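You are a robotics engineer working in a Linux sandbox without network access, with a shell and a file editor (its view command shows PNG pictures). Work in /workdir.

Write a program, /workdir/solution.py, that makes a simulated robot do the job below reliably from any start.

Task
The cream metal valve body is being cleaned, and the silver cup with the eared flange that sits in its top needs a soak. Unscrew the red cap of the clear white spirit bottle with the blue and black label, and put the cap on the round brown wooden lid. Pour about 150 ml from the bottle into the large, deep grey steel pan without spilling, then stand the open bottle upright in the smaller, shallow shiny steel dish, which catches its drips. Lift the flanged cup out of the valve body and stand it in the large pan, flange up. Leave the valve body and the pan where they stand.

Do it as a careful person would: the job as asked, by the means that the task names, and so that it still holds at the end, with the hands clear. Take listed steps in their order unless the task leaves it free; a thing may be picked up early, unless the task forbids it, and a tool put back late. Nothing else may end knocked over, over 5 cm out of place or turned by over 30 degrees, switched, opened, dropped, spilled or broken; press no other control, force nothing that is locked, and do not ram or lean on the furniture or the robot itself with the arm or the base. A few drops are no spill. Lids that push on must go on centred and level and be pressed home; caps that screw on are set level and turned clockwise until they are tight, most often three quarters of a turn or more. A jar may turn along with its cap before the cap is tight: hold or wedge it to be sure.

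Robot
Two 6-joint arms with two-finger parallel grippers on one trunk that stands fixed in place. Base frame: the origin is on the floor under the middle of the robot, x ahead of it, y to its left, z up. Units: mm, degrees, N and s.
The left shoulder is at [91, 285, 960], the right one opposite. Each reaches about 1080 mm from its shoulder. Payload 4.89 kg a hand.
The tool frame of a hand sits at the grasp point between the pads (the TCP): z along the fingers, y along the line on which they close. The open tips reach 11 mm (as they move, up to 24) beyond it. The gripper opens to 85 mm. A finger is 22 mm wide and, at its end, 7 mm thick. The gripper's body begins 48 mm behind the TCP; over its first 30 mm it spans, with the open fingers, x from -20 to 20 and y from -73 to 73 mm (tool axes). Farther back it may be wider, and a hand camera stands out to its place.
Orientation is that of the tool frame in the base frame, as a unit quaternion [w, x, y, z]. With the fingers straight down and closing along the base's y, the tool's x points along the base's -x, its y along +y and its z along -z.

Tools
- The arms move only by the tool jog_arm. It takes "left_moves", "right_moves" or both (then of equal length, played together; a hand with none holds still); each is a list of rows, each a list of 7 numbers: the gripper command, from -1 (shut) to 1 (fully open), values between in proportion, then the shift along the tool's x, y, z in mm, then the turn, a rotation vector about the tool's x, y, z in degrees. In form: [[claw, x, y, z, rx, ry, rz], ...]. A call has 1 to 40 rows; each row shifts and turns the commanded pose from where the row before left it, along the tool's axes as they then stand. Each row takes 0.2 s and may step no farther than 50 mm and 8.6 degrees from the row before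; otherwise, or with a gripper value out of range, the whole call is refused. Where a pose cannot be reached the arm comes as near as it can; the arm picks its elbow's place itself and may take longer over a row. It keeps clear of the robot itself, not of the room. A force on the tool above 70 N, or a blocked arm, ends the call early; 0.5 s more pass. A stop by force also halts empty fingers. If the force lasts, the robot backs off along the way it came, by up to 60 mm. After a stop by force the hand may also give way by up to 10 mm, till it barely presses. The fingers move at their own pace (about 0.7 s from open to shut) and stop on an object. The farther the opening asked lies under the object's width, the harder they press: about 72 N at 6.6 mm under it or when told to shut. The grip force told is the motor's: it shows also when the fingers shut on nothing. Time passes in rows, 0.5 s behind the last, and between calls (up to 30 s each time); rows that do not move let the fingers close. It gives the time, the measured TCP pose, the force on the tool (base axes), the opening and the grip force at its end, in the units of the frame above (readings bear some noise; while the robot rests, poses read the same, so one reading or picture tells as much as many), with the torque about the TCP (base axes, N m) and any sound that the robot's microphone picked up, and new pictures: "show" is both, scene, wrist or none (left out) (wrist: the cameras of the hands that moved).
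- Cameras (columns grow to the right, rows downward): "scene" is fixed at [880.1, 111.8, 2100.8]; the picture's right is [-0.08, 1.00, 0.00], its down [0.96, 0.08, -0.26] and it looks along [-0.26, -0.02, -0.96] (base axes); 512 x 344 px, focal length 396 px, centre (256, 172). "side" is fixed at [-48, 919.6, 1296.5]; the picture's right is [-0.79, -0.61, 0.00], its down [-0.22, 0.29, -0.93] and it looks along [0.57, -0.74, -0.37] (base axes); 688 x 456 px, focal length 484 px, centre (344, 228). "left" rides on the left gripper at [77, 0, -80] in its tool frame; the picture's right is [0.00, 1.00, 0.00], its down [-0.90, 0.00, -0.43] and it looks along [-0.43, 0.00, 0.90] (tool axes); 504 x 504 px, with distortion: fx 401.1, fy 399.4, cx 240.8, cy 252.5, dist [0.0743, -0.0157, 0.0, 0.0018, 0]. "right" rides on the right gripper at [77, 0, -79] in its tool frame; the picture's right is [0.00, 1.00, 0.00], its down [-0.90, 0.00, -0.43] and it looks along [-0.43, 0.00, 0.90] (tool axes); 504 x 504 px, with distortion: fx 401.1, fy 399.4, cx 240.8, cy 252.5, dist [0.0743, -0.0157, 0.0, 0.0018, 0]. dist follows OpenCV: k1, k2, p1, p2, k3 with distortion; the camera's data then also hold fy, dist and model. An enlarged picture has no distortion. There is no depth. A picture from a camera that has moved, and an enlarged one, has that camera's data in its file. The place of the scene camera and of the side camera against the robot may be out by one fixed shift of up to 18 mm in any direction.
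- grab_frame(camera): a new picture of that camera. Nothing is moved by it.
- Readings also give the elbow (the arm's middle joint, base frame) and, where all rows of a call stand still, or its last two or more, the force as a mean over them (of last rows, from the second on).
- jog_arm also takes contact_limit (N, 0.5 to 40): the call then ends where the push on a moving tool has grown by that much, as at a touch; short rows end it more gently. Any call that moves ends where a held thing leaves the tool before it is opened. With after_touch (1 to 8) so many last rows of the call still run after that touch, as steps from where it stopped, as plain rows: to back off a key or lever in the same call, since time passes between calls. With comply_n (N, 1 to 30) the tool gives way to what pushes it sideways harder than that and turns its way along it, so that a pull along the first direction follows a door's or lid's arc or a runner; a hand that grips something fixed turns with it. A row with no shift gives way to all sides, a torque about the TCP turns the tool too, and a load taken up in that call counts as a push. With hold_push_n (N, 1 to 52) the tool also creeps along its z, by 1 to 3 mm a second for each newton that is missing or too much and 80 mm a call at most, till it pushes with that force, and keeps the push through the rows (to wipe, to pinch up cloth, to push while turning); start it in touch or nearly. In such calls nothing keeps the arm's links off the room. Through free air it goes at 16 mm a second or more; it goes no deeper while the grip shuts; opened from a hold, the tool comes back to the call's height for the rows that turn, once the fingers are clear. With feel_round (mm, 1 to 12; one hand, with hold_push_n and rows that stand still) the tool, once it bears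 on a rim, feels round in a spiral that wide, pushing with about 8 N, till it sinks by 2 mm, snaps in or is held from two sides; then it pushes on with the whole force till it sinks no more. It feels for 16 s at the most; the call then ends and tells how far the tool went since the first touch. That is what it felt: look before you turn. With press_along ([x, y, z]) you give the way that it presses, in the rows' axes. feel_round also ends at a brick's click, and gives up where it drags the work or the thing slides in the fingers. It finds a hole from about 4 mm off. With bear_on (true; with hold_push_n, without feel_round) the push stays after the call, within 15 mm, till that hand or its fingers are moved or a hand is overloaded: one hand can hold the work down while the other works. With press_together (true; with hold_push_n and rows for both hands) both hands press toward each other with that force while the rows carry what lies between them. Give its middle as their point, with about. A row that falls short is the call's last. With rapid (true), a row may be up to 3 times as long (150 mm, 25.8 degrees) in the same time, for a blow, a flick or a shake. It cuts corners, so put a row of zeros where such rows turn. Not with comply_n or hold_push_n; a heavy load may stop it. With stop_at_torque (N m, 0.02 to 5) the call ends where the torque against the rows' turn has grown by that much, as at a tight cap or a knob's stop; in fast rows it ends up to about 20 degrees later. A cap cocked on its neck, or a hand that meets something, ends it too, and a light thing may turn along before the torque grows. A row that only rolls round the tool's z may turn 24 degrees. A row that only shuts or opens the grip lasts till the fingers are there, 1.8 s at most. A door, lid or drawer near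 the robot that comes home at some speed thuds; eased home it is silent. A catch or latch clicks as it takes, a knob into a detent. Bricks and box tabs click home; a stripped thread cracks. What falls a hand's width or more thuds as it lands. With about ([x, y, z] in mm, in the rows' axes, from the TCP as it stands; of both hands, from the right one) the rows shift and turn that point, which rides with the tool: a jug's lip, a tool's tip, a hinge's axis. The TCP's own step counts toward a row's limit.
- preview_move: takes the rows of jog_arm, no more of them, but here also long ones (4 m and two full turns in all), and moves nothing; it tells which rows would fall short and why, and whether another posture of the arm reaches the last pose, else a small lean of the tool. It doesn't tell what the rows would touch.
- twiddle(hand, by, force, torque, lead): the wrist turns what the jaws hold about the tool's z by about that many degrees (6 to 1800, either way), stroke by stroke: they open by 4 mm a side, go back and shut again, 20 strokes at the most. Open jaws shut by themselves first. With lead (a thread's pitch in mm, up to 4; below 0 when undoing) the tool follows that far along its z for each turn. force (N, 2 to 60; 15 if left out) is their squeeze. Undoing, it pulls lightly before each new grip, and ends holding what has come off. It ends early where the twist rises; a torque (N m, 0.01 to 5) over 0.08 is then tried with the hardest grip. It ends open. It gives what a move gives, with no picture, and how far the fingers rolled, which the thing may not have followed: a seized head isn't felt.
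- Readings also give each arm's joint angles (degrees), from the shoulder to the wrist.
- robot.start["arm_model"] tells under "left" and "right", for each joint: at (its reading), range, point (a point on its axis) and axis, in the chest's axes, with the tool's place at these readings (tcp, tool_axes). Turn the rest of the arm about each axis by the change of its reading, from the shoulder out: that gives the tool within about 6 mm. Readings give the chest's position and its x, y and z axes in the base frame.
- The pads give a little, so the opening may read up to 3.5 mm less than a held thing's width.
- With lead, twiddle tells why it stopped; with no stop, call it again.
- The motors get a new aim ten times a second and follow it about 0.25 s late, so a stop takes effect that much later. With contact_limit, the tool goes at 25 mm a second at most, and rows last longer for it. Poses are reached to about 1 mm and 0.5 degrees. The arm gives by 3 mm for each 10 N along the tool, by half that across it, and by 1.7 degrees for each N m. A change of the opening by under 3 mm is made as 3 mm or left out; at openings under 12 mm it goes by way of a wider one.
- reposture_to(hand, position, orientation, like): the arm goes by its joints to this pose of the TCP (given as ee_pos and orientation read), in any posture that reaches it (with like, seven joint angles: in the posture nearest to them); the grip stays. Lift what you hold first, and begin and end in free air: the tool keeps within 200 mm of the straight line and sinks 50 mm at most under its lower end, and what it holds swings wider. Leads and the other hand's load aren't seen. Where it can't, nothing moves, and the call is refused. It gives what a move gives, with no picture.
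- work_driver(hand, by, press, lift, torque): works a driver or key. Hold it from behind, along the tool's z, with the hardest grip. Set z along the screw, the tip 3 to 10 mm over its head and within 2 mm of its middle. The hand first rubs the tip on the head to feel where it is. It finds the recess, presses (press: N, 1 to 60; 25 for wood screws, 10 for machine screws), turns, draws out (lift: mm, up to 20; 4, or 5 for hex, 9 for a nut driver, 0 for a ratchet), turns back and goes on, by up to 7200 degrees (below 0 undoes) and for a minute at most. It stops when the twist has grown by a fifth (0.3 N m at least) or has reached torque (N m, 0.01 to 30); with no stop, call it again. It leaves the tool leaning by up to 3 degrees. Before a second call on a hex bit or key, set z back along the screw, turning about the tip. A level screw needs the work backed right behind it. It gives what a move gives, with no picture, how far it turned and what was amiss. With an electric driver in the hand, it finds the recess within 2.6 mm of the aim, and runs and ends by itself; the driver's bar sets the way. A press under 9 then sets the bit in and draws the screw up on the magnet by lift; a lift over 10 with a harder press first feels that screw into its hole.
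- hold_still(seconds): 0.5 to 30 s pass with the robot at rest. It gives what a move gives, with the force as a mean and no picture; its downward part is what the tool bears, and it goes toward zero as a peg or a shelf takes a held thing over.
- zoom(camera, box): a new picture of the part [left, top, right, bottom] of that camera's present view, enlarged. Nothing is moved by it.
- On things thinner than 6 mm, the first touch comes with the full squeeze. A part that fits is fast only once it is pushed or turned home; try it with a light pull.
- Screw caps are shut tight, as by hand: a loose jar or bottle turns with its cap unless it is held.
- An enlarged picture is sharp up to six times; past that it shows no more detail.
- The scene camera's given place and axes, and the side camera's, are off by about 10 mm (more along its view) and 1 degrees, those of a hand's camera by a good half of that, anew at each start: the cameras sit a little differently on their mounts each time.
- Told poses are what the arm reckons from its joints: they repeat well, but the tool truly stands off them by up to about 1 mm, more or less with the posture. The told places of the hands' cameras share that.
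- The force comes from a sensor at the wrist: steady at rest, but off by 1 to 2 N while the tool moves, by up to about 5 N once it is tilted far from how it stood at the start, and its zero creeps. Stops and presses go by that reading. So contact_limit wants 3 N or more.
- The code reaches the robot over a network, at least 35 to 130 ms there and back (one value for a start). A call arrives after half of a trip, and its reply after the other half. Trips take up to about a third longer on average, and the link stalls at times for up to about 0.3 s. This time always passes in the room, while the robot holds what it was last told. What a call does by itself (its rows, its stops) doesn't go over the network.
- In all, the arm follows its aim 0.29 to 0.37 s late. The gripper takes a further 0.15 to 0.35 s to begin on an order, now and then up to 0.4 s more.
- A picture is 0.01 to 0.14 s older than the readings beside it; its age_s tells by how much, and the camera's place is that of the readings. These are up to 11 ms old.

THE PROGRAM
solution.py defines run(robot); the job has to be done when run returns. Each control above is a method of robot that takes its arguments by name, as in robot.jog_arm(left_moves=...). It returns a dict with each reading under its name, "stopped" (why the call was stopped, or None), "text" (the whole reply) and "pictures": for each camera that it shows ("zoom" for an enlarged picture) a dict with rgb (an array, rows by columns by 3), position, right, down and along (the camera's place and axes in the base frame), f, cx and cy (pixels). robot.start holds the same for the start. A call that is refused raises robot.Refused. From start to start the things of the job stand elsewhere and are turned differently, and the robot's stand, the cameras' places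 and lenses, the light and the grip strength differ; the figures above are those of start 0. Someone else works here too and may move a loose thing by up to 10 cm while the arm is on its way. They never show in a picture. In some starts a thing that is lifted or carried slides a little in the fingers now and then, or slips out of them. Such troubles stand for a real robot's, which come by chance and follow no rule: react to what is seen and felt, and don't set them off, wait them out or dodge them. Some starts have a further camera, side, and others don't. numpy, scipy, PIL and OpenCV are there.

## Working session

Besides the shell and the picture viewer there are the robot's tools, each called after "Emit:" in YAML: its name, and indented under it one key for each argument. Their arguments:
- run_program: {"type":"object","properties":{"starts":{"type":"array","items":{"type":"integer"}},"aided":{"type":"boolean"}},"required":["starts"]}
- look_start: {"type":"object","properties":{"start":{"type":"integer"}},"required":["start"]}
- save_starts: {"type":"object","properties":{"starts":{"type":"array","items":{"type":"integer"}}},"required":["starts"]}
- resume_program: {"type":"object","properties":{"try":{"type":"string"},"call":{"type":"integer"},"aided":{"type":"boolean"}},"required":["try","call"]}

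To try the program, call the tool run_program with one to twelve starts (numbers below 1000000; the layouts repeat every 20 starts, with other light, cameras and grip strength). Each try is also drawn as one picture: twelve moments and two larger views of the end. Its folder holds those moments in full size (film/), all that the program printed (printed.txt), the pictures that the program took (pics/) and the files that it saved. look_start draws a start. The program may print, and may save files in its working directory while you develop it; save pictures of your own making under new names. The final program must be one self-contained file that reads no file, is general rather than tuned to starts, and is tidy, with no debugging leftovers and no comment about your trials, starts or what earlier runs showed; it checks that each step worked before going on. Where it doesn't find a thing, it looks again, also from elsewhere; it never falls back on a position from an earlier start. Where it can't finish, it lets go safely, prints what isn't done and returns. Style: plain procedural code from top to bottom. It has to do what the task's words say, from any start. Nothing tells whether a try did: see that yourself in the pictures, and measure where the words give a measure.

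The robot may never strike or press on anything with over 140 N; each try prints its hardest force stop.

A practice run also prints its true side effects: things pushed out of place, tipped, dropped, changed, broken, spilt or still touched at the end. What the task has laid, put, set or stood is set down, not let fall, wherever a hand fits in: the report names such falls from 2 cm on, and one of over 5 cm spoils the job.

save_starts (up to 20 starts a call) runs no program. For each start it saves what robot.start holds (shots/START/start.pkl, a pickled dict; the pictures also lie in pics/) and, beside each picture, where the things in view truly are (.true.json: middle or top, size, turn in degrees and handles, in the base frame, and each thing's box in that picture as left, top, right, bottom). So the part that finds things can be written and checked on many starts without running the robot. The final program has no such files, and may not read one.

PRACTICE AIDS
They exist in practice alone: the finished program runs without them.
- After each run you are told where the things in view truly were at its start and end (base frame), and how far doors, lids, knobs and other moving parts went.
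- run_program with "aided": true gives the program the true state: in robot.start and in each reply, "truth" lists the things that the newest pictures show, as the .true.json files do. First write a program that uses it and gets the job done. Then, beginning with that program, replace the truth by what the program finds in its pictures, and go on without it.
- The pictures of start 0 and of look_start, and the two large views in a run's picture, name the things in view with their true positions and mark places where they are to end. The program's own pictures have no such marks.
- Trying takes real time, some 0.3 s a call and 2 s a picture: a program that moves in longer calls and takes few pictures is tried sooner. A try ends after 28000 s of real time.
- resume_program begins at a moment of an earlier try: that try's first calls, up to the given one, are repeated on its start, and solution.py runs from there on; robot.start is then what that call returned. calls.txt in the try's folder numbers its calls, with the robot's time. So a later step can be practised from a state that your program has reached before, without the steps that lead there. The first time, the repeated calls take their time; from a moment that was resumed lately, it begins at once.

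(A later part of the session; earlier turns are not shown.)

```bash
cd /workdir/dev; cat v1.py v2.py
```

```text
# ---------------------------------------------------------------- cameras

def make_view(picture, camera):
    """A picture together with its lens and the camera's told place."""
    axes = np.column_stack([picture["right"], picture["down"], picture["along"]])
    return {"camera": camera, "rgb": np.ascontiguousarray(picture["rgb"], np.uint8),
            "place": np.array(picture["position"], float), "axes": Rotation.from_matrix(axes).as_matrix(),
            "f": np.array([picture["f"], picture.get("fy", picture["f"])], float),
            "centre": np.array([picture["cx"], picture["cy"]], float) - 0.5,
            "dist": np.array(picture.get("dist", np.zeros(5)), float)}


def camera_pose(view, mounts=None):
    """The camera's place and axes, corrected for how it sits on its mount."""
    mount = (mounts or WORLD["mounts"]).get(view["camera"], np.zeros(6))
    turn = Rotation.from_rotvec(mount[3:], degrees=True).as_matrix()
    return view["place"] + view["axes"] @ mount[:3], view["axes"] @ turn


def distort(view, xy):
    k1, k2, p1, p2, k3 = view["dist"][:5]
    x, y = xy[..., 0], xy[..., 1]
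    r2 = np.minimum(x * x + y * y, 1.5)
    gain = 1 + r2 * (k1 + r2 * (k2 + r2 * k3))
    return np.stack([x * gain + 2 * p1 * x * y + p2 * (r2 + 2 * x * x),
                     y * gain + 2 * p2 * x * y + p1 * (r2 + 2 * y * y)], -1)


def project(view, points):
    """Pixels of points given in the base frame."""
    place, axes = camera_pose(view)
    local = (np.asarray(points, float) - place) @ axes
    xy = np.clip(local[..., :2] / np.maximum(local[..., 2:], 1e-3), -5, 5)
    return distort(view, xy) * view["f"] + view["centre"]


def sight_lines(view, pixels, mounts=None):
    """The camera's place and the directions in which it sees these pixels."""
    place, axes = camera_pose(view, mounts)
    xy = seen = (np.asarray(pixels, float) - view["centre"]) / view["f"]
    for _ in range(5):
        xy = xy + seen - distort(view, xy)
    return place, np.concatenate([xy, np.ones_like(xy[..., :1])], -1) @ axes.T


def on_plane(view, pixels, height, mounts=None):
    place, rays = sight_lines(view, pixels, mounts)
    return place + rays * (height - place[2]) / rays[..., 2:]


def in_picture(view, pixels):
    rows, columns = view["rgb"].shape[:2]
    return (pixels > 2).all(-1) & (pixels < [columns - 3, rows - 3]).all(-1)


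def robot_mask(view):
    """Where the picture, taken just now, shows the robot's own arms and what they hold."""
    rows, columns = np.indices(view["rgb"].shape[:2])
    mask = np.zeros(rows.shape, np.uint8)
    eye, camera_axes = camera_pose(view)
    for hand in SIDE:
        if hand == view["camera"]:
            x, y = np.moveaxis((np.dstack([columns, rows]) - view["centre"]) / view["f"], -1, 0)
            mask[y > 0.06 if is_holding(hand) else (y > 0.12) & (np.abs(x) > 0.31)] = 1
            continue
        for *centre, radius in arm_now(hand):
            depth = (centre - eye) @ camera_axes[:, 2]
            if depth > radius:
                cv2.circle(mask, project(view, centre).astype(int).tolist(), int(view["f"][0] * radius / depth), 1, -1)
    return mask


def in_sight(view, pixels):
    return in_picture(view, pixels) & (sample(view["robot"], pixels) == 0)


def sample(image, pixels):
    pixels = pixels.astype(np.float32)
    return cv2.remap(image, pixels[..., 0], pixels[..., 1], cv2.INTER_LINEAR, borderMode=cv2.BORDER_REPLICATE)


def grid(low, high, step, height):
    """Points of a level grid; its rows run along the base's x, its columns along y."""
    x, y = np.meshgrid(np.arange(low[0], high[0], step), np.arange(low[1], high[1], step), indexing="ij")
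    return np.dstack([x, y, np.full(x.shape, float(height))])


def top_view(view, points):
    """The picture laid onto a grid, and which of the grid it covers."""
    pixels = project(view, points)
    return sample(view["rgb"].astype(np.float32), pixels), in_sight(view, pixels)


def bench_matches(views, reach):
    """Pixels that show the same patch of the bench top, for each pair of views."""
    step, half = 2.0, 16
    points = grid(*WORK_AREA, step, WORLD["bench"])
    maps = []
    for view in views:
        rgb, seen = top_view(view, points)
        grey = np.log(rgb.mean(2) + 10)
        grain = np.tanh((cv2.GaussianBlur(grey, None, 0.8) - cv2.GaussianBlur(grey, None, 4)) / 0.08)
        whole = cv2.erode(seen.astype(np.uint8), np.ones((2 * half + 1,) * 2, np.uint8)) > 0
        maps.append((grain, whole))
    edge = half + reach
    spots = [(r, c) for r in range(edge, points.shape[0] - edge, 20) for c in range(edge, points.shape[1] - edge, 20)]
    matches = []
    for i, j in itertools.combinations(range(len(views)), 2):
        pairs = []
        for r, c in spots:
            if not (maps[i][1][r, c] and maps[j][1][r, c]):
                continue
            fit = cv2.matchTemplate(maps[j][0][r - edge:r + edge + 1, c - edge:c + edge + 1],
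                                    maps[i][0][r - half:r + half + 1, c - half:c + half + 1], cv2.TM_CCOEFF_NORMED)
            a, b = np.unravel_index(fit.argmax(), fit.shape)
            if fit[a, b] > 0.6 and 0 < min(a, b) and max(a, b) < 2 * reach:
                shift = [a - reach + vertex(fit[a - 1:a + 2, b]), b - reach + vertex(fit[a, b - 1:b + 2]), 0]
                pairs.append([points[r, c], points[r, c] + step * np.array(shift)])
        if len(pairs) > 3:
            pairs = np.array(pairs)
            matches.append((views[i], project(views[i], pairs[:, 0]), views[j], project(views[j], pairs[:, 1])))
    return matches


def vertex(three):
    """Where the parabola through three neighbouring values peaks."""
    return 0.5 * (three[0] - three[2]) / np.minimum(three[0] - 2 * three[1] + three[2], -1e-9)


def calibrate(views):
    """Find the bench's height and how the cameras sit on their mounts, so that all views agree."""
    cameras = sorted({view["camera"] for view in views})
    spread = np.concatenate([np.array([10, 10, 15, 1, 1, 1]) * (0.6 if name in SIDE else 1.0) for name in cameras])

    def mismatch(values, matches):
        mounts = dict(zip(cameras, values[1:].reshape(-1, 6)))
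        gaps = [(on_plane(a, at_a, values[0], mounts) - on_plane(b, at_b, values[0], mounts))[:, :2].ravel()
                for a, at_a, b, at_b in matches]
        return np.concatenate(gaps + [0.5 * values[1:] / spread])

    values = np.concatenate([[WORLD["bench"]], np.zeros(len(spread))])
    for reach, scales in ((22, (10.0, 2.0)), (3, (0.5,))):
        matches = bench_matches(views, reach)
        for scale in scales:
            values = least_squares(mismatch, values, args=(matches,), loss="cauchy", f_scale=scale,
                                   x_scale=np.concatenate([[5.0], spread]), max_nfev=40).x
        WORLD["bench"], WORLD["mounts"] = values[0], dict(zip(cameras, values[1:].reshape(-1, 6)))
    return int((np.abs(mismatch(values, matches)) < 1).sum())


# ---------------------------------------------------------------- finding things

def redness(rgb):
    red, green, blue = np.moveaxis(rgb.astype(np.float32), -1, 0)
    return np.clip((red - green - np.abs(green - blue)) / (red + 20), 0, 1)


def brownness(rgb):
    red, _, blue = np.moveaxis(rgb.astype(np.float32), -1, 0)
    return (red - blue) / (red + blue + 20)


def blueness(rgb):
    red, _, blue = np.moveaxis(rgb.astype(np.float32), -1, 0)
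    return np.clip((blue - red) / (red + blue + 15), 0, 0.7)


def brightness(rgb):
    return np.log(rgb.astype(np.float32) + 10)


def edge_directions(image, faint):
    """Edges as complex numbers at twice their normal's angle; edges well above faint count alike."""
    image = np.atleast_3d(cv2.GaussianBlur(image, None, 0.7))
    slope = np.gradient(image, axis=0) + 1j * np.gradient(image, axis=1)
    return (slope ** 2).sum(2) / ((np.abs(slope) ** 2).sum(2) + faint ** 2)


def correlate(image, kernel):
    return cv2.filter2D(image.astype(np.float32), -1, kernel.astype(np.float32), borderType=cv2.BORDER_CONSTANT)


def outline_votes(edges, seen, outline, step):
    """For each place of the outline: how well the edges follow it, and how much of it is in sight."""
    points, tangents = outline
    half = int(np.abs(points[:, :2]).max() / step) + 4
    cells = tuple(np.round(points[:, :2] / step).astype(int).T + half)
    wanted = -(tangents[:, 0] + 1j * tangents[:, 1]) ** 2
    kernels = np.zeros((2 * half + 1, 2 * half + 1, 3))
    np.add.at(kernels, cells, np.column_stack([wanted.real, wanted.imag, np.abs(wanted)]) / len(points))
    kernels = cv2.GaussianBlur(kernels, None, 0.7)
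    return (correlate(edges.real * seen, kernels[..., 0]) + correlate(edges.imag * seen, kernels[..., 1]),
            correlate(seen, kernels[..., 2]))


def circle(radius, first=0.0, last=360.0, count=180):
    """Points and tangents of a level circle or arc, anticlockwise."""
    angles = np.radians(np.linspace(first, last, count))
    spokes = np.column_stack([np.cos(angles), np.sin(angles), np.zeros(count)])
    return radius * spokes, np.cross(UP, spokes)


def flange_outline():
    """Points and tangents of the top edge of the cup's flange and of its bore, the metal to their left."""
    corners = np.array([(x, y, 0) for x, y in HALF_FLANGE] + [(x, -y, 0) for x, y in HALF_FLANGE[-2::-1]], float)
    points, tangents = circle(CUP_BORE, count=90)
    points, tangents = list(points), list(-tangents)
    for a, b in zip(corners, corners[1:]):
        length = np.linalg.norm(b - a)
        for along in np.arange(1.0, length, 2.0):
            points.append(a + (b - a) * along / length)
            tangents.append((b - a) / length)
    return np.array(points), np.array(tangents)


def disc_contrast(image, seen, radius):
    """By how much a disc of this radius (in cells) exceeds its surroundings, at each place."""
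    half = int(1.5 * radius) + 1
    distance = np.hypot(*np.mgrid[-half:half + 1, -half:half + 1]) / radius
    disc, around = (correlate(image * seen, mask) / (correlate(seen, mask) + 3)
                    for mask in (distance < 0.9, (distance > 1.15) & (distance < 1.5)))
    return disc - around


def present_look(name):
    """The bottle is known by its red cap while that is on, and by the blue edge of its label after that."""
    return "open bottle" if name == "bottle" and WORLD["uncapped"] else name


def search(name, views, near=None, reach=150):
    """The likeliest place of a thing's foot on the bench, and how sure that is (0 to 1)."""
    area = WORK_AREA if near is None else (near[:2] - reach - 110, near[:2] + reach + 110)
    name, step = present_look(name), 2.0
    measure, faint = {"bottle": (redness, 0.04), "open bottle": (blueness, 0.02)}.get(name, (brightness, 0.07))
    votes = cover = 0
    for view, (radius, height) in itertools.product(views, RINGS[name]):
        points = grid(*area, step, WORLD["bench"] + height)
        rgb, seen = top_view(view, points)
        fit, sight = outline_votes(edge_directions(measure(rgb), faint), seen, circle(radius), step)
        if name == "bottle":
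            fit *= 1.2 * np.clip(disc_contrast(redness(rgb), seen, radius / step) / 0.2, 0, 1)
        elif name == "open bottle":
            fit *= 1.5
        elif name == "lid":
            fit *= np.clip(disc_contrast(brownness(rgb), seen, radius / step) / 0.1, 0, 1)
        elif name == "dish":
            fit *= np.clip(2 - disc_contrast(brownness(rgb), seen, radius / step) / 0.06, 0, 1)
        votes, cover = votes + fit, cover + sight
    score = votes / np.maximum(cover, len(RINGS[name]) * max(0.6, 0.3 * len(views)))
    if near is not None:
        score[np.linalg.norm(points[..., :2] - near[:2], axis=2) > reach] = 0
    best = np.unravel_index(score.argmax(), score.shape)
    DEBUG['score'] = score, points
    return np.array([*points[best][:2], WORLD["bench"]]), float(score[best])
```

```bash
cd /workdir/dev; cat v3.py
```

```text
def across_edge(view, points, tangents):
    """Pixels of an outline, and the picture directions that point to its right."""
    pixels = project(view, points)
    along = project(view, points + tangents) - pixels
    along /= np.linalg.norm(along, axis=-1, keepdims=True) + 1e-9
    return pixels, np.stack([-along[..., 1], along[..., 0]], -1)


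def fit_outline(views, images, outline, place, axes, spread, reaches, faint, either_way=False):
    """Move a thing's pose until its outline lies on the pictures' edges.

    outline(eye) gives points and tangents in the thing's frame, as seen from eye; the images are
    high inside it, unless either_way. spread tells how far each of the shift and the turn may be off.
    Gives the place, the axes and the share of the outline that lies on an edge.
    """
    def posed(values):
        return place + axes @ values[:3], axes @ Rotation.from_rotvec(values[3:], degrees=True).as_matrix()

    def misses(values, found):
        origin, frame = posed(values)
        return np.concatenate([((project(view, origin + points @ frame.T) - edge) * normals).sum(1)
                               for view, points, edge, normals in found] + [values / spread])

    values = np.zeros(6)
    for reach in reaches:
        origin, frame = posed(values)
        found, total = [], 0
        for view, image in zip(views, images):
            points, tangents = outline((camera_pose(view)[0] - origin) @ frame)
            pixels, normals = across_edge(view, origin + points @ frame.T, tangents @ frame.T)
            steps = np.arange(-reach - 1, reach + 1.5, 0.5)
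            profile = sample(cv2.GaussianBlur(image, None, 0.8), pixels[:, None] + steps[:, None] * normals[:, None])
            fall = profile[:, :-4] - profile[:, 4:]
            fall = np.abs(fall) if either_way else fall
            best = (fall * (1 - 0.5 * (steps[2:-2] / reach) ** 2)).argmax(1)
            good = (fall[np.arange(len(best)), best] > faint) & in_picture(view, pixels)
            found.append((view, points[good], (pixels + steps[2:-2][best, None] * normals)[good], normals[good]))
            total += len(points)
        values = least_squares(misses, values, args=(found,), loss="cauchy", f_scale=max(reach / 5, 1.0),
                               x_scale=spread, max_nfev=20).x
    return *posed(values), float((np.abs(misses(values, found)[:-6]) < 1.5).sum() / total)


def label_outline(eye, far_edge=False):
    """The near top edge and the sides of the label's blue band, and its far top edge as seen through the bottle."""
    facing = np.degrees(np.arctan2(eye[1], eye[0]))
    half = np.degrees(np.arccos(min(BOTTLE_RADIUS / np.hypot(*eye[:2]), 0.9)))
    near, near_tangents = circle(BOTTLE_RADIUS, facing - half, facing + half, 64)
    far, far_tangents = circle(BOTTLE_RADIUS, facing + half + 25, facing + 335 - half, 48 * far_edge)
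    drop = np.outer(np.arange(1.0, 10.0), UP)
    return (np.vstack([near[3:-3], far, near[0] - drop, near[-1] - drop]),
            np.vstack([-near_tangents[3:-3], far_tangents, 0 * drop - UP, 0 * drop + UP]))


def fit_label(view, place, axes, slack, lean=0.01, far_edge=False):
    """The pose of the label's top edge, sought within slack (mm along the axes) and lean (about y) of a guess."""
    blue = blueness(view["rgb"])
    eye = camera_pose(view)[0]
    gap = 3 if np.linalg.norm(eye - place) > 250 else 6
    soft = cv2.GaussianBlur(blue, None, gap / 1.5)

    def outline(seen_from):
        return label_outline(seen_from, far_edge)

    def contrast(centre):
        points, tangents = outline((eye - centre) @ axes)
        pixels, normals = across_edge(view, centre + points @ axes.T, tangents @ axes.T)
        inside, outside = sample(soft, np.array([pixels - gap * normals, pixels + gap * normals]))
        return np.mean((inside - outside) * in_picture(view, pixels))

    shifts = itertools.product(*[np.linspace(-far, far, int(far / 2.5) + 1) for far in slack])
    place = max((place + axes @ shift for shift in shifts), key=contrast)
    spread = np.array([20, 20, 20, 0.01, lean, 0.01])
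    return fit_outline([view], [blue], outline, place, axes, spread, (2.5 * gap, 8, 4, 4), 0.06)


def fit_cap(view, centre):
    """The middle of the upright cap, from the place and size of its red patch in a close view."""
    red = redness(cv2.GaussianBlur(view["rgb"], None, 1))
    rims = np.vstack([circle(CAP_RADIUS - inset, count=60)[0] + height * UP
                      for inset, height in ((0.5, -14), (0, -11), (0.3, 9), (2, 11))])

    def outline(eye):
        sight = rims - eye
        flat = np.cross(UP, -eye) / np.linalg.norm(eye[:2])
        plane = np.column_stack([-flat, np.cross(-eye, flat) / np.linalg.norm(eye)])
        seen = (sight @ plane / (sight @ -eye)[:, None] * 1e4).astype(np.float32)
        corners = rims[cv2.convexHull(seen, returnPoints=False)[:, 0]]
        sides = np.roll(corners, -1, 0) - corners
        return corners + sides / 2, sides / np.linalg.norm(sides, axis=1, keepdims=True)

    spread = np.array([10, 10, 4, 0.01, 0.01, 0.01])
    centre, _, share = fit_outline([view], [np.minimum(red, 0.4)], outline, centre, np.eye(3), spread,
                                   (30, 15, 6, 4), 0.06)
    return centre, share * (np.median(sample(red, project(view, centre + rims[None] / 2))) > 0.25)


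def red_patches(view, height):
    """The middle, the sides and the direction of the first side of each red patch of about the cap's size."""
    points = grid(*WORK_AREA, 1.5, height)
    rgb, seen = top_view(view, points)
    red = (redness(cv2.GaussianBlur(rgb, None, 1)) > 0.3) & seen
    patches = []
    for contour in cv2.findContours(red.astype(np.uint8), cv2.RETR_EXTERNAL, cv2.CHAIN_APPROX_NONE)[0]:
        column, row, width, length = cv2.boundingRect(contour)
        whole = seen[max(row - 2, 0):row + length + 2, max(column - 2, 0):column + width + 2].all()
        middle, sides, yaw = cv2.minAreaRect(points[contour[:, 0, 1], contour[:, 0, 0], :2].astype(np.float32))
        if whole and min(sides) > 16 and 28 < max(sides) < 56 and 1.5 ** 2 * cv2.contourArea(contour) > 400:
            patches.append((np.array([*middle, height]), sides, yaw))
    return patches


def fit_flange(views, place, axes=None):
    """The pose of the top of the cup's flange; without axes, its turn is sought in the first view."""
    outline = flange_outline()
    if axes is None:
        step = 1.5
        points = grid(place[:2] - 110, place[:2] + 110, step, place[2])
        rgb, seen = top_view(views[0], points)
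        edges = edge_directions(brightness(rgb), 0.07)
        turns = [turn_about(UP, yaw) for yaw in range(0, 360, 4)]
        votes = np.array([outline_votes(edges, seen, [part @ turn.T for part in outline], step)[0] for turn in turns])
        best = np.unravel_index(votes.argmax(), votes.shape)
        place, axes = points[best[1:]], turns[best[0]]
    images = [brightness(view["rgb"]).mean(2) for view in views]
    spread = np.array([10, 10, 10, 8, 8, 8])
    fits = []
    for lean, way in [(0, 0), *itertools.product((7, 18), range(0, 360, 90)), *itertools.product([18], range(45, 360, 90))]:
        if lean > 7 and max(fit[2] for fit in fits) > 0.7:
            break
        leaning = axes @ turn_about(turn_about(UP, way)[:, 0], lean)
        fits.append(fit_outline(views, images, lambda eye: outline, place, leaning, spread, (14, 10, 6, 4, 3), 0.08, True))
    return max(fits, key=lambda fit: fit[2])


def volume_below(up, level):
    """How much the bottle holds below a level; up and level are in the bottle's frame."""
    heights = np.arange(1.5, MOUTH)
    radii = np.interp(heights, *BOTTLE_INSIDE)
    chord = np.clip((level - heights * up[2]) / (radii * max(np.hypot(*up[:2]), 1e-3)), -1, 1)
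    return float((radii ** 2 * (np.arcsin(chord) + chord * np.sqrt(1 - chord ** 2) + np.pi / 2)).sum() / 1000)


def volume_kept(tilt):
    """How much stays in the bottle at this tilt."""
    up = np.array([np.sin(np.radians(tilt)), 0, np.cos(np.radians(tilt))])
    return volume_below(up, up @ [-BOTTLE_INSIDE[1][-1], 0, MOUTH])


def surface_votes(view, foot, axes, volumes):
    """For each volume: how clearly the view shows the line where its surface would meet the tilted bottle's wall."""
    up, eye = axes[2], (camera_pose(view)[0] - foot) @ axes
    uphill = np.array([*up[:2], 0]) / np.hypot(*up[:2])
    heights = np.arange(20.0, 210.0, 0.5)
    radii = np.interp(heights, *BOTTLE_INSIDE)
    levels = np.arange(-30.0, 200.0)
    levels = np.interp(volumes, [volume_below(up, level) for level in levels], levels)
    image = cv2.GaussianBlur(brightness(view["rgb"]), None, 1.0)
    votes = np.zeros(len(volumes))
    for index, level in enumerate(levels):
        rise = (level - heights * up[2]) / (up @ uphill)
        wet = np.abs(rise) < 0.9 * radii
        for way in (1, -1):
            if wet.sum() < 10:
                continue
            half_width = way * np.sqrt(radii[wet] ** 2 - rise[wet] ** 2)
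            line = np.outer(rise[wet], uphill) + np.outer(half_width, np.cross(UP, uphill)) + np.outer(heights[wet], UP)
            pixels, normals = across_edge(view, foot + line @ axes.T, np.gradient(line, axis=0) @ axes.T)
            over_label = eye + (line - eye) * np.minimum((eye[2] - LABEL_TOP) / np.maximum(eye[2] - line[:, 2:], 1), 1)
            shown = (np.hypot(*over_label[:, :2].T) < BOTTLE_RADIUS - 1) & in_picture(view, pixels)
            tangents = normals[:, ::-1] * [1, -1]
            a, b, c, d = sample(image, pixels + 1.5 * np.array([normals, -normals, tangents, -tangents]))
            across, along = ((a - b) ** 2).sum(1), ((c - d) ** 2).sum(1)
            lengths = np.linalg.norm(np.gradient(pixels, axis=0), axis=1)
            votes[index] += ((across - 2 * along) / (across + 2 * along + 0.1 ** 2) * lengths * shown).sum()
    return votes
```

```bash
cd /workdir/dev; cat v4.py
```

```text
# ---------------------------------------------------------------- moving and looking

def call(robot, control, **arguments):
    try:
        reply = getattr(robot, control)(**arguments)
    except robot.Refused as refusal:
        raise Trouble(f"{control} was refused: {refusal}") from refusal
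    READINGS.update(reply)
    for hand in SIDE:
        if hand + "_moves" in arguments or arguments.get("hand") == hand:
            READINGS[hand + "_moved at"] = reply["t"]
    return reply


def steps_along(poses):
    """The shift and turn from each pose to the next, in the tool's axes."""
    return np.array([[*(axes.T @ (next_place - place)), *Rotation.from_matrix(axes.T @ next_axes).as_rotvec(degrees=True)]
                     for (place, axes), (next_place, next_axes) in zip(poses, poses[1:])])


def follow(robot, hand, poses, touch=None):
    """Go through the poses, one a row. With touch (N), tell whether the hand met something on the way."""
    options = {"contact_limit": touch} if touch else {}
    claw = READINGS[hand + "_asked"] / 42.5 - 1
    for first in range(0, len(poses), 40):
        rows = [[claw, *step] for step in steps_along([tool_pose(hand)] + poses[first:first + 40]).tolist()]
        stopped = call(robot, "jog_arm", **{hand + "_moves": rows}, **options)["stopped"]
        if stopped and touch and "left the tool" not in stopped:
            return True
        if stopped:
            raise Trouble(stopped)
    if np.linalg.norm(tool_pose(hand)[0] - poses[-1][0]) > 8:
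        raise Trouble(f"the {hand} hand fell short of its aim")
    return False


def move(robot, hand, goal, stride=45.0, twist=7.5, touch=None):
    """Go straight to a pose, by at most stride mm and twist degrees a row."""
    start, flipped = tool_pose(hand), is_flipped(hand)
    if joint_margin(joints_for(hand, goal, flipped)) < -5:
        raise Trouble(f"a pose is out of the {hand} arm's reach")
    count = int(np.linalg.norm(goal[0] - start[0]) / stride) + 1
    while True:
        poses = path_between(hand, start, goal, flipped, count)
        steps = np.linalg.norm(steps_along([start] + poses).reshape(-1, 2, 3), axis=2)
        if (steps <= [stride, twist]).all() or count > 160:
            return follow(robot, hand, poses, touch)
        count += 1 + count // 10


def rise_to(robot, hand, height, stride=45.0):
    """Go straight up until the tool is at least this high over the bench, drawing in where reach requires it."""
    pose = tool_pose(hand)
    rise = WORLD["bench"] + height - pose[0][2]
    if rise > 3:
        inward = -turn_about(UP, bearing(hand, pose[0]))[:, 0]
        goals = [shifted(pose, rise * UP + far * inward) for far in range(0, 300, 10)]
        move(robot, hand, max(goals, key=lambda goal: min(joints_for(hand, goal, is_flipped(hand))[3], 10)), stride)


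def set_fingers(robot, hand, opening):
    READINGS[hand + "_asked"] = float(opening)
    call(robot, "jog_arm", **{hand + "_moves": [[float(opening) / 42.5 - 1, 0, 0, 0, 0, 0, 0]] * 2})
    return READINGS[hand + "_width"]


def lookout(hand):
    """The pose in which a free hand waits, looking down on its half of the bench."""
    return survey_poses(hand)[0]


def survey_poses(hand):
    side, bench = SIDE[hand], WORLD["bench"]
    return [looking_at([x, side * y, bench], np.array([eye_x, side * eye_y, bench + eye_z]), side * yaw)
            for x, y, eye_x, eye_y, eye_z, yaw in ((540, 400, 370, 400, 630, 0), (560, 500, 540, 160, 460, 80),
                                                   (780, 40, 420, 280, 520, -35), (550, 70, 570, 210, 550, -110))]


def level_lookout(hand):
    return np.array([600, SIDE[hand] * 380, WORLD["bench"] + 500]), pointing_level(0)


def flip_wrist(robot, hand, flipped):
    """Change between the posture for work from above and the one, wrist up, for a level hand."""
    here, there = (lookout(hand), level_lookout(hand)) if flipped else (level_lookout(hand), lookout(hand))
    move(robot, hand, here)
    x, y, z, w = Rotation.from_matrix(there[1]).as_quat().tolist()
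    call(robot, "reposture_to", hand=hand, position=there[0].tolist(), orientation=[w, x, y, z],
         like=joints_for(hand, there, flipped).tolist())
    if is_flipped(hand) != flipped:
        raise Trouble(f"the {hand} arm did not change its posture")


def park(robot, hand):
    """Take a hand up, over the tallest thing, and back to its lookout."""
    rise_to(robot, hand, 330)
    if is_flipped(hand):
        flip_wrist(robot, hand, False)
    elif np.linalg.norm(tool_pose(hand)[0] - lookout(hand)[0]) > 10:
        move(robot, hand, lookout(hand))


def look(robot, camera, settle=0.5):
    """A new view from a camera, once its hand has been at rest for settle seconds."""
    if READINGS["t"] < READINGS.get(camera + "_moved at", -np.inf) + settle:
        call(robot, "hold_still", seconds=settle)
    view = make_view(call(robot, "grab_frame", camera=camera)["pictures"][camera], camera)
    return {**view, "robot": robot_mask(view)}


def look_from(robot, hand, target, offset, ignoring=()):
    """A view of target from about this offset, or None where the arm has no room for that."""
    heading = bearing(hand, target)
    inward = -turn_about(UP, heading)[:, 0]
    for nearer, yaw in itertools.product(range(0, 300, 30), (0, -30, 30)):
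        pose = looking_at(target, target + offset + nearer * inward, heading + yaw)
        if room_at(hand, path_between(hand, tool_pose(hand), pose, False, 6)[1:], ignoring=ignoring) > 15:
            move(robot, hand, pose)
            return look(robot, hand)
    return None


def sight(name, views, near=None):
    """Note a thing's place if the views, together or the last alone, show it; tell whether they do."""
    for chosen in (views, views[-1:]):
        place, score = search(name, chosen, near)
        if score > SURE:
            WORLD[name] = place
            return True
    return False


def locate(robot, name, hand):
    """Bring a thing's place up to date, looking from more and more places with the given hand if need be."""
    park(robot, hand)
    views = [look(robot, "scene"), look(robot, hand)]
    if name in WORLD and sight(name, views, WORLD[name]):
        return
    targets = [WORLD[name] if name in WORLD else search(name, views)[0]] * 2
    targets += [np.array([650, SIDE[hand] * y, WORLD["bench"]]) for y in (400, 0, -300)]
    for target, aside in zip(targets, (150, 0, 0, 100, 300)):
        view = look_from(robot, hand, target, np.array([-80, SIDE[hand] * aside, 560]))
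        if view:
            views.append(view)
            if sight(name, views):
                park(robot, hand)
                return
    park(robot, hand)
    raise Trouble(f"the {name} is not to be seen")


def is_in_view(name, views):
    """Whether a thing, if it is where it was last seen, would show in one of the views."""
    radius, height = RINGS[present_look(name)][0]
    rim = WORLD[name] + circle(radius)[0][None] + height * UP
    return any(in_sight(view, project(view, rim)).mean() > 0.45 for view in views)


def has_moved(name, views):
    """Whether the views show a thing away from its last place, or that place empty."""
    before = WORLD[name]
    if sight(name, views, before):
        return np.linalg.norm(WORLD[name] - before) > 12
    return is_in_view(name, views) and np.linalg.norm(search(name, views, before)[0] - before) > 12


def survey(robot):
    """Look over the bench from several sides, calibrate the cameras and find the things."""
    for hand in ("right", "left"):
        park(robot, hand)
    views = [look(robot, "scene")]
    for hand in ("right", "left"):
        for pose in survey_poses(hand)[::-1]:
            move(robot, hand, pose)
            views.append(look(robot, hand))
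    if calibrate(views) < 200:
        raise Trouble("the cameras do not agree on the bench")
    for name in BULK:
        sight(name, views)
    for name in BULK:
        if name not in WORLD:
            locate(robot, name, "right" if name in ("dish", "lid") else "left")
```

```bash
cd /workdir/dev; cat v5.py
```

```text
# ---------------------------------------------------------------- handling the bottle

def heading_of(hand):
    fingers = tool_pose(hand)[1][:, 2]
    return np.degrees(np.arctan2(fingers[1], fingers[0]))


def bottle_grip(foot, heading, back=0.0):
    """The level tool pose on, or back from, a bottle that stands at foot."""
    axes = pointing_level(heading)
    return foot + BOTTLE_GRIP * UP - back * axes[:, 2], axes


def ground_at(place):
    """Where the bottle's foot would be if it stood at a place."""
    in_dish = np.linalg.norm((place - WORLD["dish"])[:2]) < 40
    return np.array([*place[:2], WORLD["bench"] + in_dish * DISH_FLOOR])


def carrying_pose(place, heading):
    return bottle_grip(np.array([*place[:2], WORLD["bench"] + CARRY_HEIGHT]), heading)


def sight_bottle(robot, hand, slack):
    """Note where the bottle stands before a level hand; tell whether it was seen there, upright."""
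    label, _, share = fit_label(look(robot, hand), WORLD["bottle"] + LABEL_TOP * UP,
                                turn_about(UP, heading_of(hand)), (slack, slack, 0))
    seen = share > 0.6 and abs(label[2] - LABEL_TOP - WORLD["bottle"][2]) < 8
    if seen:
        WORLD["bottle"] = np.array([*label[:2], WORLD["bottle"][2]])
    return seen


def bottle_in_hand(hand, view):
    """The foot and the axes of the held bottle, as the hand's own camera shows them."""
    if not is_holding(hand):
        raise Trouble("the bottle is no longer in the hand")
    place, axes = tool_pose(hand)
    axes = axes @ pointing_level(0).T
    fits = []
    for lean in (0, -8, 8, -16, 16):
        leaning = axes @ turn_about([0, 1, 0], lean)
        guess = place + (LABEL_TOP - BOTTLE_GRIP - 15) * leaning[:, 2]
        fits.append(fit_label(view, guess, leaning, (12, 0, 25), 4, far_edge=True))
        if fits[-1][2] > 0.7:
            break
    label, seen_axes, share = max(fits, key=lambda fit: fit[2])
    if share < 0.3:  # the label has slid down out of the picture
        return place - (BOTTLE_GRIP + 25) * axes[:, 2], axes
    return label - LABEL_TOP * seen_axes[:, 2], seen_axes


def has_slid(hand, foot, axes):
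    place, tool_axes = tool_pose(hand)
    return abs((place - foot) @ axes[:, 2] - BOTTLE_GRIP) > 15 or axes[:, 2] @ tool_axes[:, 0] < np.cos(np.radians(8))


def squeeze_bottle(robot, hand, force):
    """Tighten the grip on the bottle, by the gripper's smallest steps, until it has this force."""
    while READINGS[hand + "_grip_force"] < force and READINGS[hand + "_asked"] > 63:
        set_fingers(robot, hand, min(READINGS[hand + "_asked"] - 3.2, 70.5))
    if not is_holding(hand):
        raise Trouble("the fingers find no bottle")


def back_off(robot, hand):
    """Open a level hand and draw it straight back from the bottle."""
    if READINGS[hand + "_asked"] < 85:
        set_fingers(robot, hand, 85)
    pose, forward = tool_pose(hand), pointing_level(heading_of(hand))[:, 2]
    if np.linalg.norm((WORLD["bottle"] - pose[0])[:2]) < STANDOFF - 15:
        move(robot, hand, shifted(pose, ((WORLD["bottle"] - pose[0]) @ forward - STANDOFF) * forward), 15)


def take_bottle(robot, hand):
    """Grip the standing bottle round its label, unless the hand has it already."""
    if is_holding(hand):
        squeeze_bottle(robot, hand, BOTTLE_SQUEEZE - 4)
        return
    WORLD["bottle"] = ground_at(WORLD["bottle"])
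    park(robot, other(hand))
    if is_flipped(hand):
        back_off(robot, hand)
        rise_to(robot, hand, 330)
    else:
        flip_wrist(robot, hand, True)

    def hovering(heading):
        place, axes = bottle_grip(WORLD["bottle"] + 215 * UP, heading, STANDOFF + 20)
        return place, axes @ turn_about([0, 1, 0], -22)

    def merit(heading):
        poses = [hovering(heading)] + [bottle_grip(WORLD["bottle"], heading, back) for back in (STANDOFF + 20, 58, 0)]
        return min(room_at(hand, poses, True, ["bottle"]), 35) - 0.05 * abs(heading + SIDE[hand] * 25)

    heading = max(range(-90, 91, 5), key=merit)
    if merit(heading) < -3:
        raise Trouble("there is no room to take the bottle")
    move(robot, hand, hovering(heading))
    expected = WORLD["bottle"]
    if not sight_bottle(robot, hand, 110):
        locate(robot, "bottle", hand)
        raise Trouble("the bottle did not show where it was expected")
    if np.linalg.norm(WORLD["bottle"] - expected) > 15:
        raise Trouble("the bottle has been moved")
    move(robot, hand, bottle_grip(WORLD["bottle"], heading, STANDOFF + 20), 30)
    for slack, back in ((35, 85), (15, 58), (12, 0)):
        if not sight_bottle(robot, hand, slack):
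            raise Trouble("the bottle does not stand before the hand")
        move(robot, hand, bottle_grip(WORLD["bottle"], heading, back), 15)
    if not sight_bottle(robot, hand, 5):
        raise Trouble("the bottle is not between the fingers")
    squeeze_bottle(robot, hand, BOTTLE_SQUEEZE)
    if WORLD["bottle"][2] == WORLD["bench"]:
        WORLD["bottle's spot"] = WORLD["bottle"]


def carry_bottle(robot, hand, pose, stride=22.0):
    try:
        move(robot, hand, pose, stride, 4.0)
    finally:
        WORLD["bottle"] = tool_pose(hand)[0] - BOTTLE_GRIP * UP


def lift_bottle(robot, hand):
    """Have the bottle upright in the hand at carrying height; where it has slid, stand it down and grip it anew."""
    for _ in range(3):
        take_bottle(robot, hand)
        goal = carrying_pose(tool_pose(hand)[0], heading_of(hand))
        if tool_pose(hand)[0][2] < goal[0][2] - 10:
            carry_bottle(robot, hand, goal, 10)
        if not has_slid(hand, *bottle_in_hand(hand, look(robot, hand))):
            return
        put_bottle_back(robot, hand)
    raise Trouble("the bottle keeps sliding in the fingers")


def best_heading(hand, foot):
    """The heading with which the hand can best carry the bottle to foot and leave it there, and its margin."""
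    def room(heading):
        poses = path_between(hand, tool_pose(hand), carrying_pose(foot, heading), True, 6)
        poses += [bottle_grip(foot, heading)] + [bottle_grip(foot + rise * UP, heading, STANDOFF) for rise in (0, 200)]
        return room_at(hand, poses, True, ["bottle", "dish"])

    heading = max(range(-100, 101, 5), key=lambda h: min(room(h), 35) - 0.03 * abs(h - heading_of(hand)))
    return heading, room(heading)


def stand_bottle(robot, hand, foot):
    """Lower the bottle, which is held over foot, until it stands there, and let go of it."""
    place, axes = tool_pose(hand)
    held_foot, held_axes = bottle_in_hand(hand, look(robot, hand))
    doubt = 35 if has_slid(hand, held_foot, held_axes) else 9
    lean = np.degrees(np.arcsin(np.cross(held_axes[:, 2], UP) @ axes[:, 1]))
    if abs(lean) > 3.5:
        righting = turn_about(axes[:, 1], np.clip(lean, -10, 10))
        standing = foot + righting @ (place - held_foot), righting @ axes
    else:
        standing = foot + (place - held_foot) * UP, axes
    carry_bottle(robot, hand, shifted(standing, 45 * UP), 12)
    touched = move(robot, hand, shifted(standing, -doubt * UP), 2, touch=4)
    if not touched or tool_pose(hand)[0][2] > standing[0][2] + doubt:
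        carry_bottle(robot, hand, (place, axes), 10)
        raise Trouble("the bottle did not come to rest at the height expected")
    WORLD["bottle"] = foot
    back_off(robot, hand)
    if not sight_bottle(robot, hand, 25):
        raise Trouble("the bottle does not stand where it was put")


def put_bottle_back(robot, hand):
    spot = WORLD["bottle's spot"]
    carry_bottle(robot, hand, shifted(carrying_pose(tool_pose(hand)[0], heading_of(hand)), 30 * UP))
    carry_bottle(robot, hand, shifted(carrying_pose(spot, best_heading(hand, spot)[0]), 30 * UP))
    stand_bottle(robot, hand, spot)


def carry_bottle_aside(robot):
    """Make room for the right hand."""
    lift_bottle(robot, "left")
    carry_bottle(robot, "left", carrying_pose([560, 400], 0))


# ---------------------------------------------------------------- the cap

def cap_grip(middle, yaw):
    """The tool pose on a cap, with the fingertips just short of its lower edge."""
    return middle + (CAP_HEIGHT / 2 + 4) * UP, pointing_down(yaw)


def cap_on_bottle(robot):
    """Bring the right hand over the bottle that the left holds; gives the middle of the cap, if it is on there."""
    def over_cap():
        return cap_grip(WORLD["bottle"] + (CAP_TOP - CAP_HEIGHT / 2 + 55) * UP, bearing("right", WORLD["bottle"]) - 70)

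    if READINGS["right_asked"] < 85:
        set_fingers(robot, "right", 85)
        move(robot, "right", shifted(tool_pose("right"), 30 * UP), 15)
    park(robot, "right")
    take_bottle(robot, "left")
    if joints_for("right", over_cap(), False)[3] < 20:
        lift_bottle(robot, "left")
        carry_bottle(robot, "left", carrying_pose([500, 60], -30))
    above = over_cap()
    move(robot, "right", shifted(above, 50 * UP - 120 * turn_about(UP, bearing("right", above[0]))[:, 0]))
    move(robot, "right", above)
    foot, axes = bottle_in_hand("left", look(robot, "left"))
    expected = foot + (CAP_TOP - CAP_HEIGHT / 2) * axes[:, 2]
    middle, share = fit_cap(look(robot, "right"), expected)
    return middle if share > 0.5 and np.linalg.norm(middle - expected) < 20 else None


def unscrew_cap(robot):
    """Hold the bottle with the left hand, and unscrew and lift its cap with the right."""
    if WORLD["uncapped"] and is_holding("right"):
        return
    middle = cap_on_bottle(robot)
    if middle is None and WORLD["uncapped"]:
        fetch_cap(robot)
        return
    if middle is None:
        raise Trouble("the cap is not to be seen on the bottle")
    set_fingers(robot, "right", 52)
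    if move(robot, "right", (cap_grip(middle, 0)[0], tool_pose("right")[1]), 10, touch=8):
        raise Trouble("the fingers met something on their way to the cap")
    for _ in range(3):
        call(robot, "twiddle", hand="right", by=-720, force=30, torque=2.5, lead=-3)
        if is_holding("right"):
            READINGS["right_asked"], WORLD["uncapped"] = CAP_SQUEEZED, True
            move(robot, "right", shifted(tool_pose("right"), 40 * UP), 8)
            return
        READINGS["right_asked"] = READINGS["right_width"]
        squeeze_bottle(robot, "left", BOTTLE_SQUEEZE + 8)
    raise Trouble("the cap does not come off")


def fetch_cap(robot):
    """Find the cap where it has fallen and pick it up."""
    park(robot, "right")
    carry_bottle_aside(robot)
    height = WORLD["bench"] + CAP_HEIGHT / 2
    patches = red_patches(look(robot, "scene"), height)
    spot = WORLD["bottle's spot"]
    places = sorted((patch[0] for patch in patches), key=lambda place: np.linalg.norm(place - spot))[:3]
    for place in places + [spot, WORLD["lid"], WORLD["dish"], (spot + WORLD["cup"]) / 2]:
        for distance in (480, 280):
            view = look_from(robot, "right", place, distance * UP)
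            patches = red_patches(view, height) if view else []
            if not patches:
                break
            place, sides, yaw = min(patches, key=lambda patch: np.linalg.norm(patch[0] - place))
        else:
            break
    else:
        raise Trouble("the cap is not to be found")
    on_its_side = min(sides) < 0.8 * max(sides)
    yaws = yaw + 90 * (sides[0] > sides[1]) + np.arange(0, 360, 180 if on_its_side else 20)
    pose = max((cap_grip(place, yaw) for yaw in yaws), key=lambda pose: room_at("right", [pose]))
    move(robot, "right", shifted(pose, 110 * UP))
    set_fingers(robot, "right", 55)
    move(robot, "right", shifted(pose, 50 * UP), 5, touch=5) or move(robot, "right", shifted(pose, -14 * UP), 2, touch=5)
    move(robot, "right", shifted(tool_pose("right"), 7 * UP), 4)
    if not 18 < set_fingers(robot, "right", 0) < 40:
        raise Trouble("the fingers missed the fallen cap")
    READINGS["right_asked"] = READINGS["right_width"] - 2.5
    rise_to(robot, "right", 150, 20)


def put_cap_on_lid(robot):
    """Set the cap down in the middle of the wooden lid."""
    unscrew_cap(robot)
    locate(robot, "lid", "right")

    def resting(yaw):
        return cap_grip(WORLD["lid"] + (LID_TOP + CAP_HEIGHT / 2) * UP, yaw)

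    def room(yaw):
        poses = path_between("right", tool_pose("right"), shifted(resting(yaw), 240 * UP), False, 5)
        return room_at("right", poses + [shifted(resting(yaw), rise * UP) for rise in (160, 80, 0)], ignoring=["lid"])

    def best_yaw():
        straight = bearing("right", WORLD["lid"])
        return max(straight + np.arange(-120, 121, 15), key=lambda yaw: min(room(yaw), 45) - 0.02 * abs(yaw - straight))

    if room(best_yaw()) < 25:
        carry_bottle_aside(robot)
    yaw = best_yaw()
    if room(yaw) < 0:
        raise Trouble("there is no room over the wooden lid")
    move(robot, "right", shifted(resting(yaw), 240 * UP))
    move(robot, "right", shifted(resting(yaw), 60 * UP))
    if has_moved("lid", [look(robot, "scene"), look(robot, "right")]):
        raise Trouble("the wooden lid has been moved")
    move(robot, "right", shifted(resting(yaw), 22 * UP))
    if not move(robot, "right", shifted(resting(yaw), -12 * UP), 1.5, touch=4):
        raise Trouble("the cap did not meet the wooden lid")
    set_fingers(robot, "right", 60)
    move(robot, "right", shifted(resting(yaw), 110 * UP), 25)
    set_fingers(robot, "right", 85)
    patches = red_patches(look(robot, "right"), WORLD["lid"][2] + LID_TOP + CAP_HEIGHT / 2)
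    park(robot, "right")
    if not any(np.linalg.norm((patch[0] - WORLD["lid"])[:2]) < 45 for patch in patches):
        raise Trouble("the cap does not lie on the wooden lid")
```

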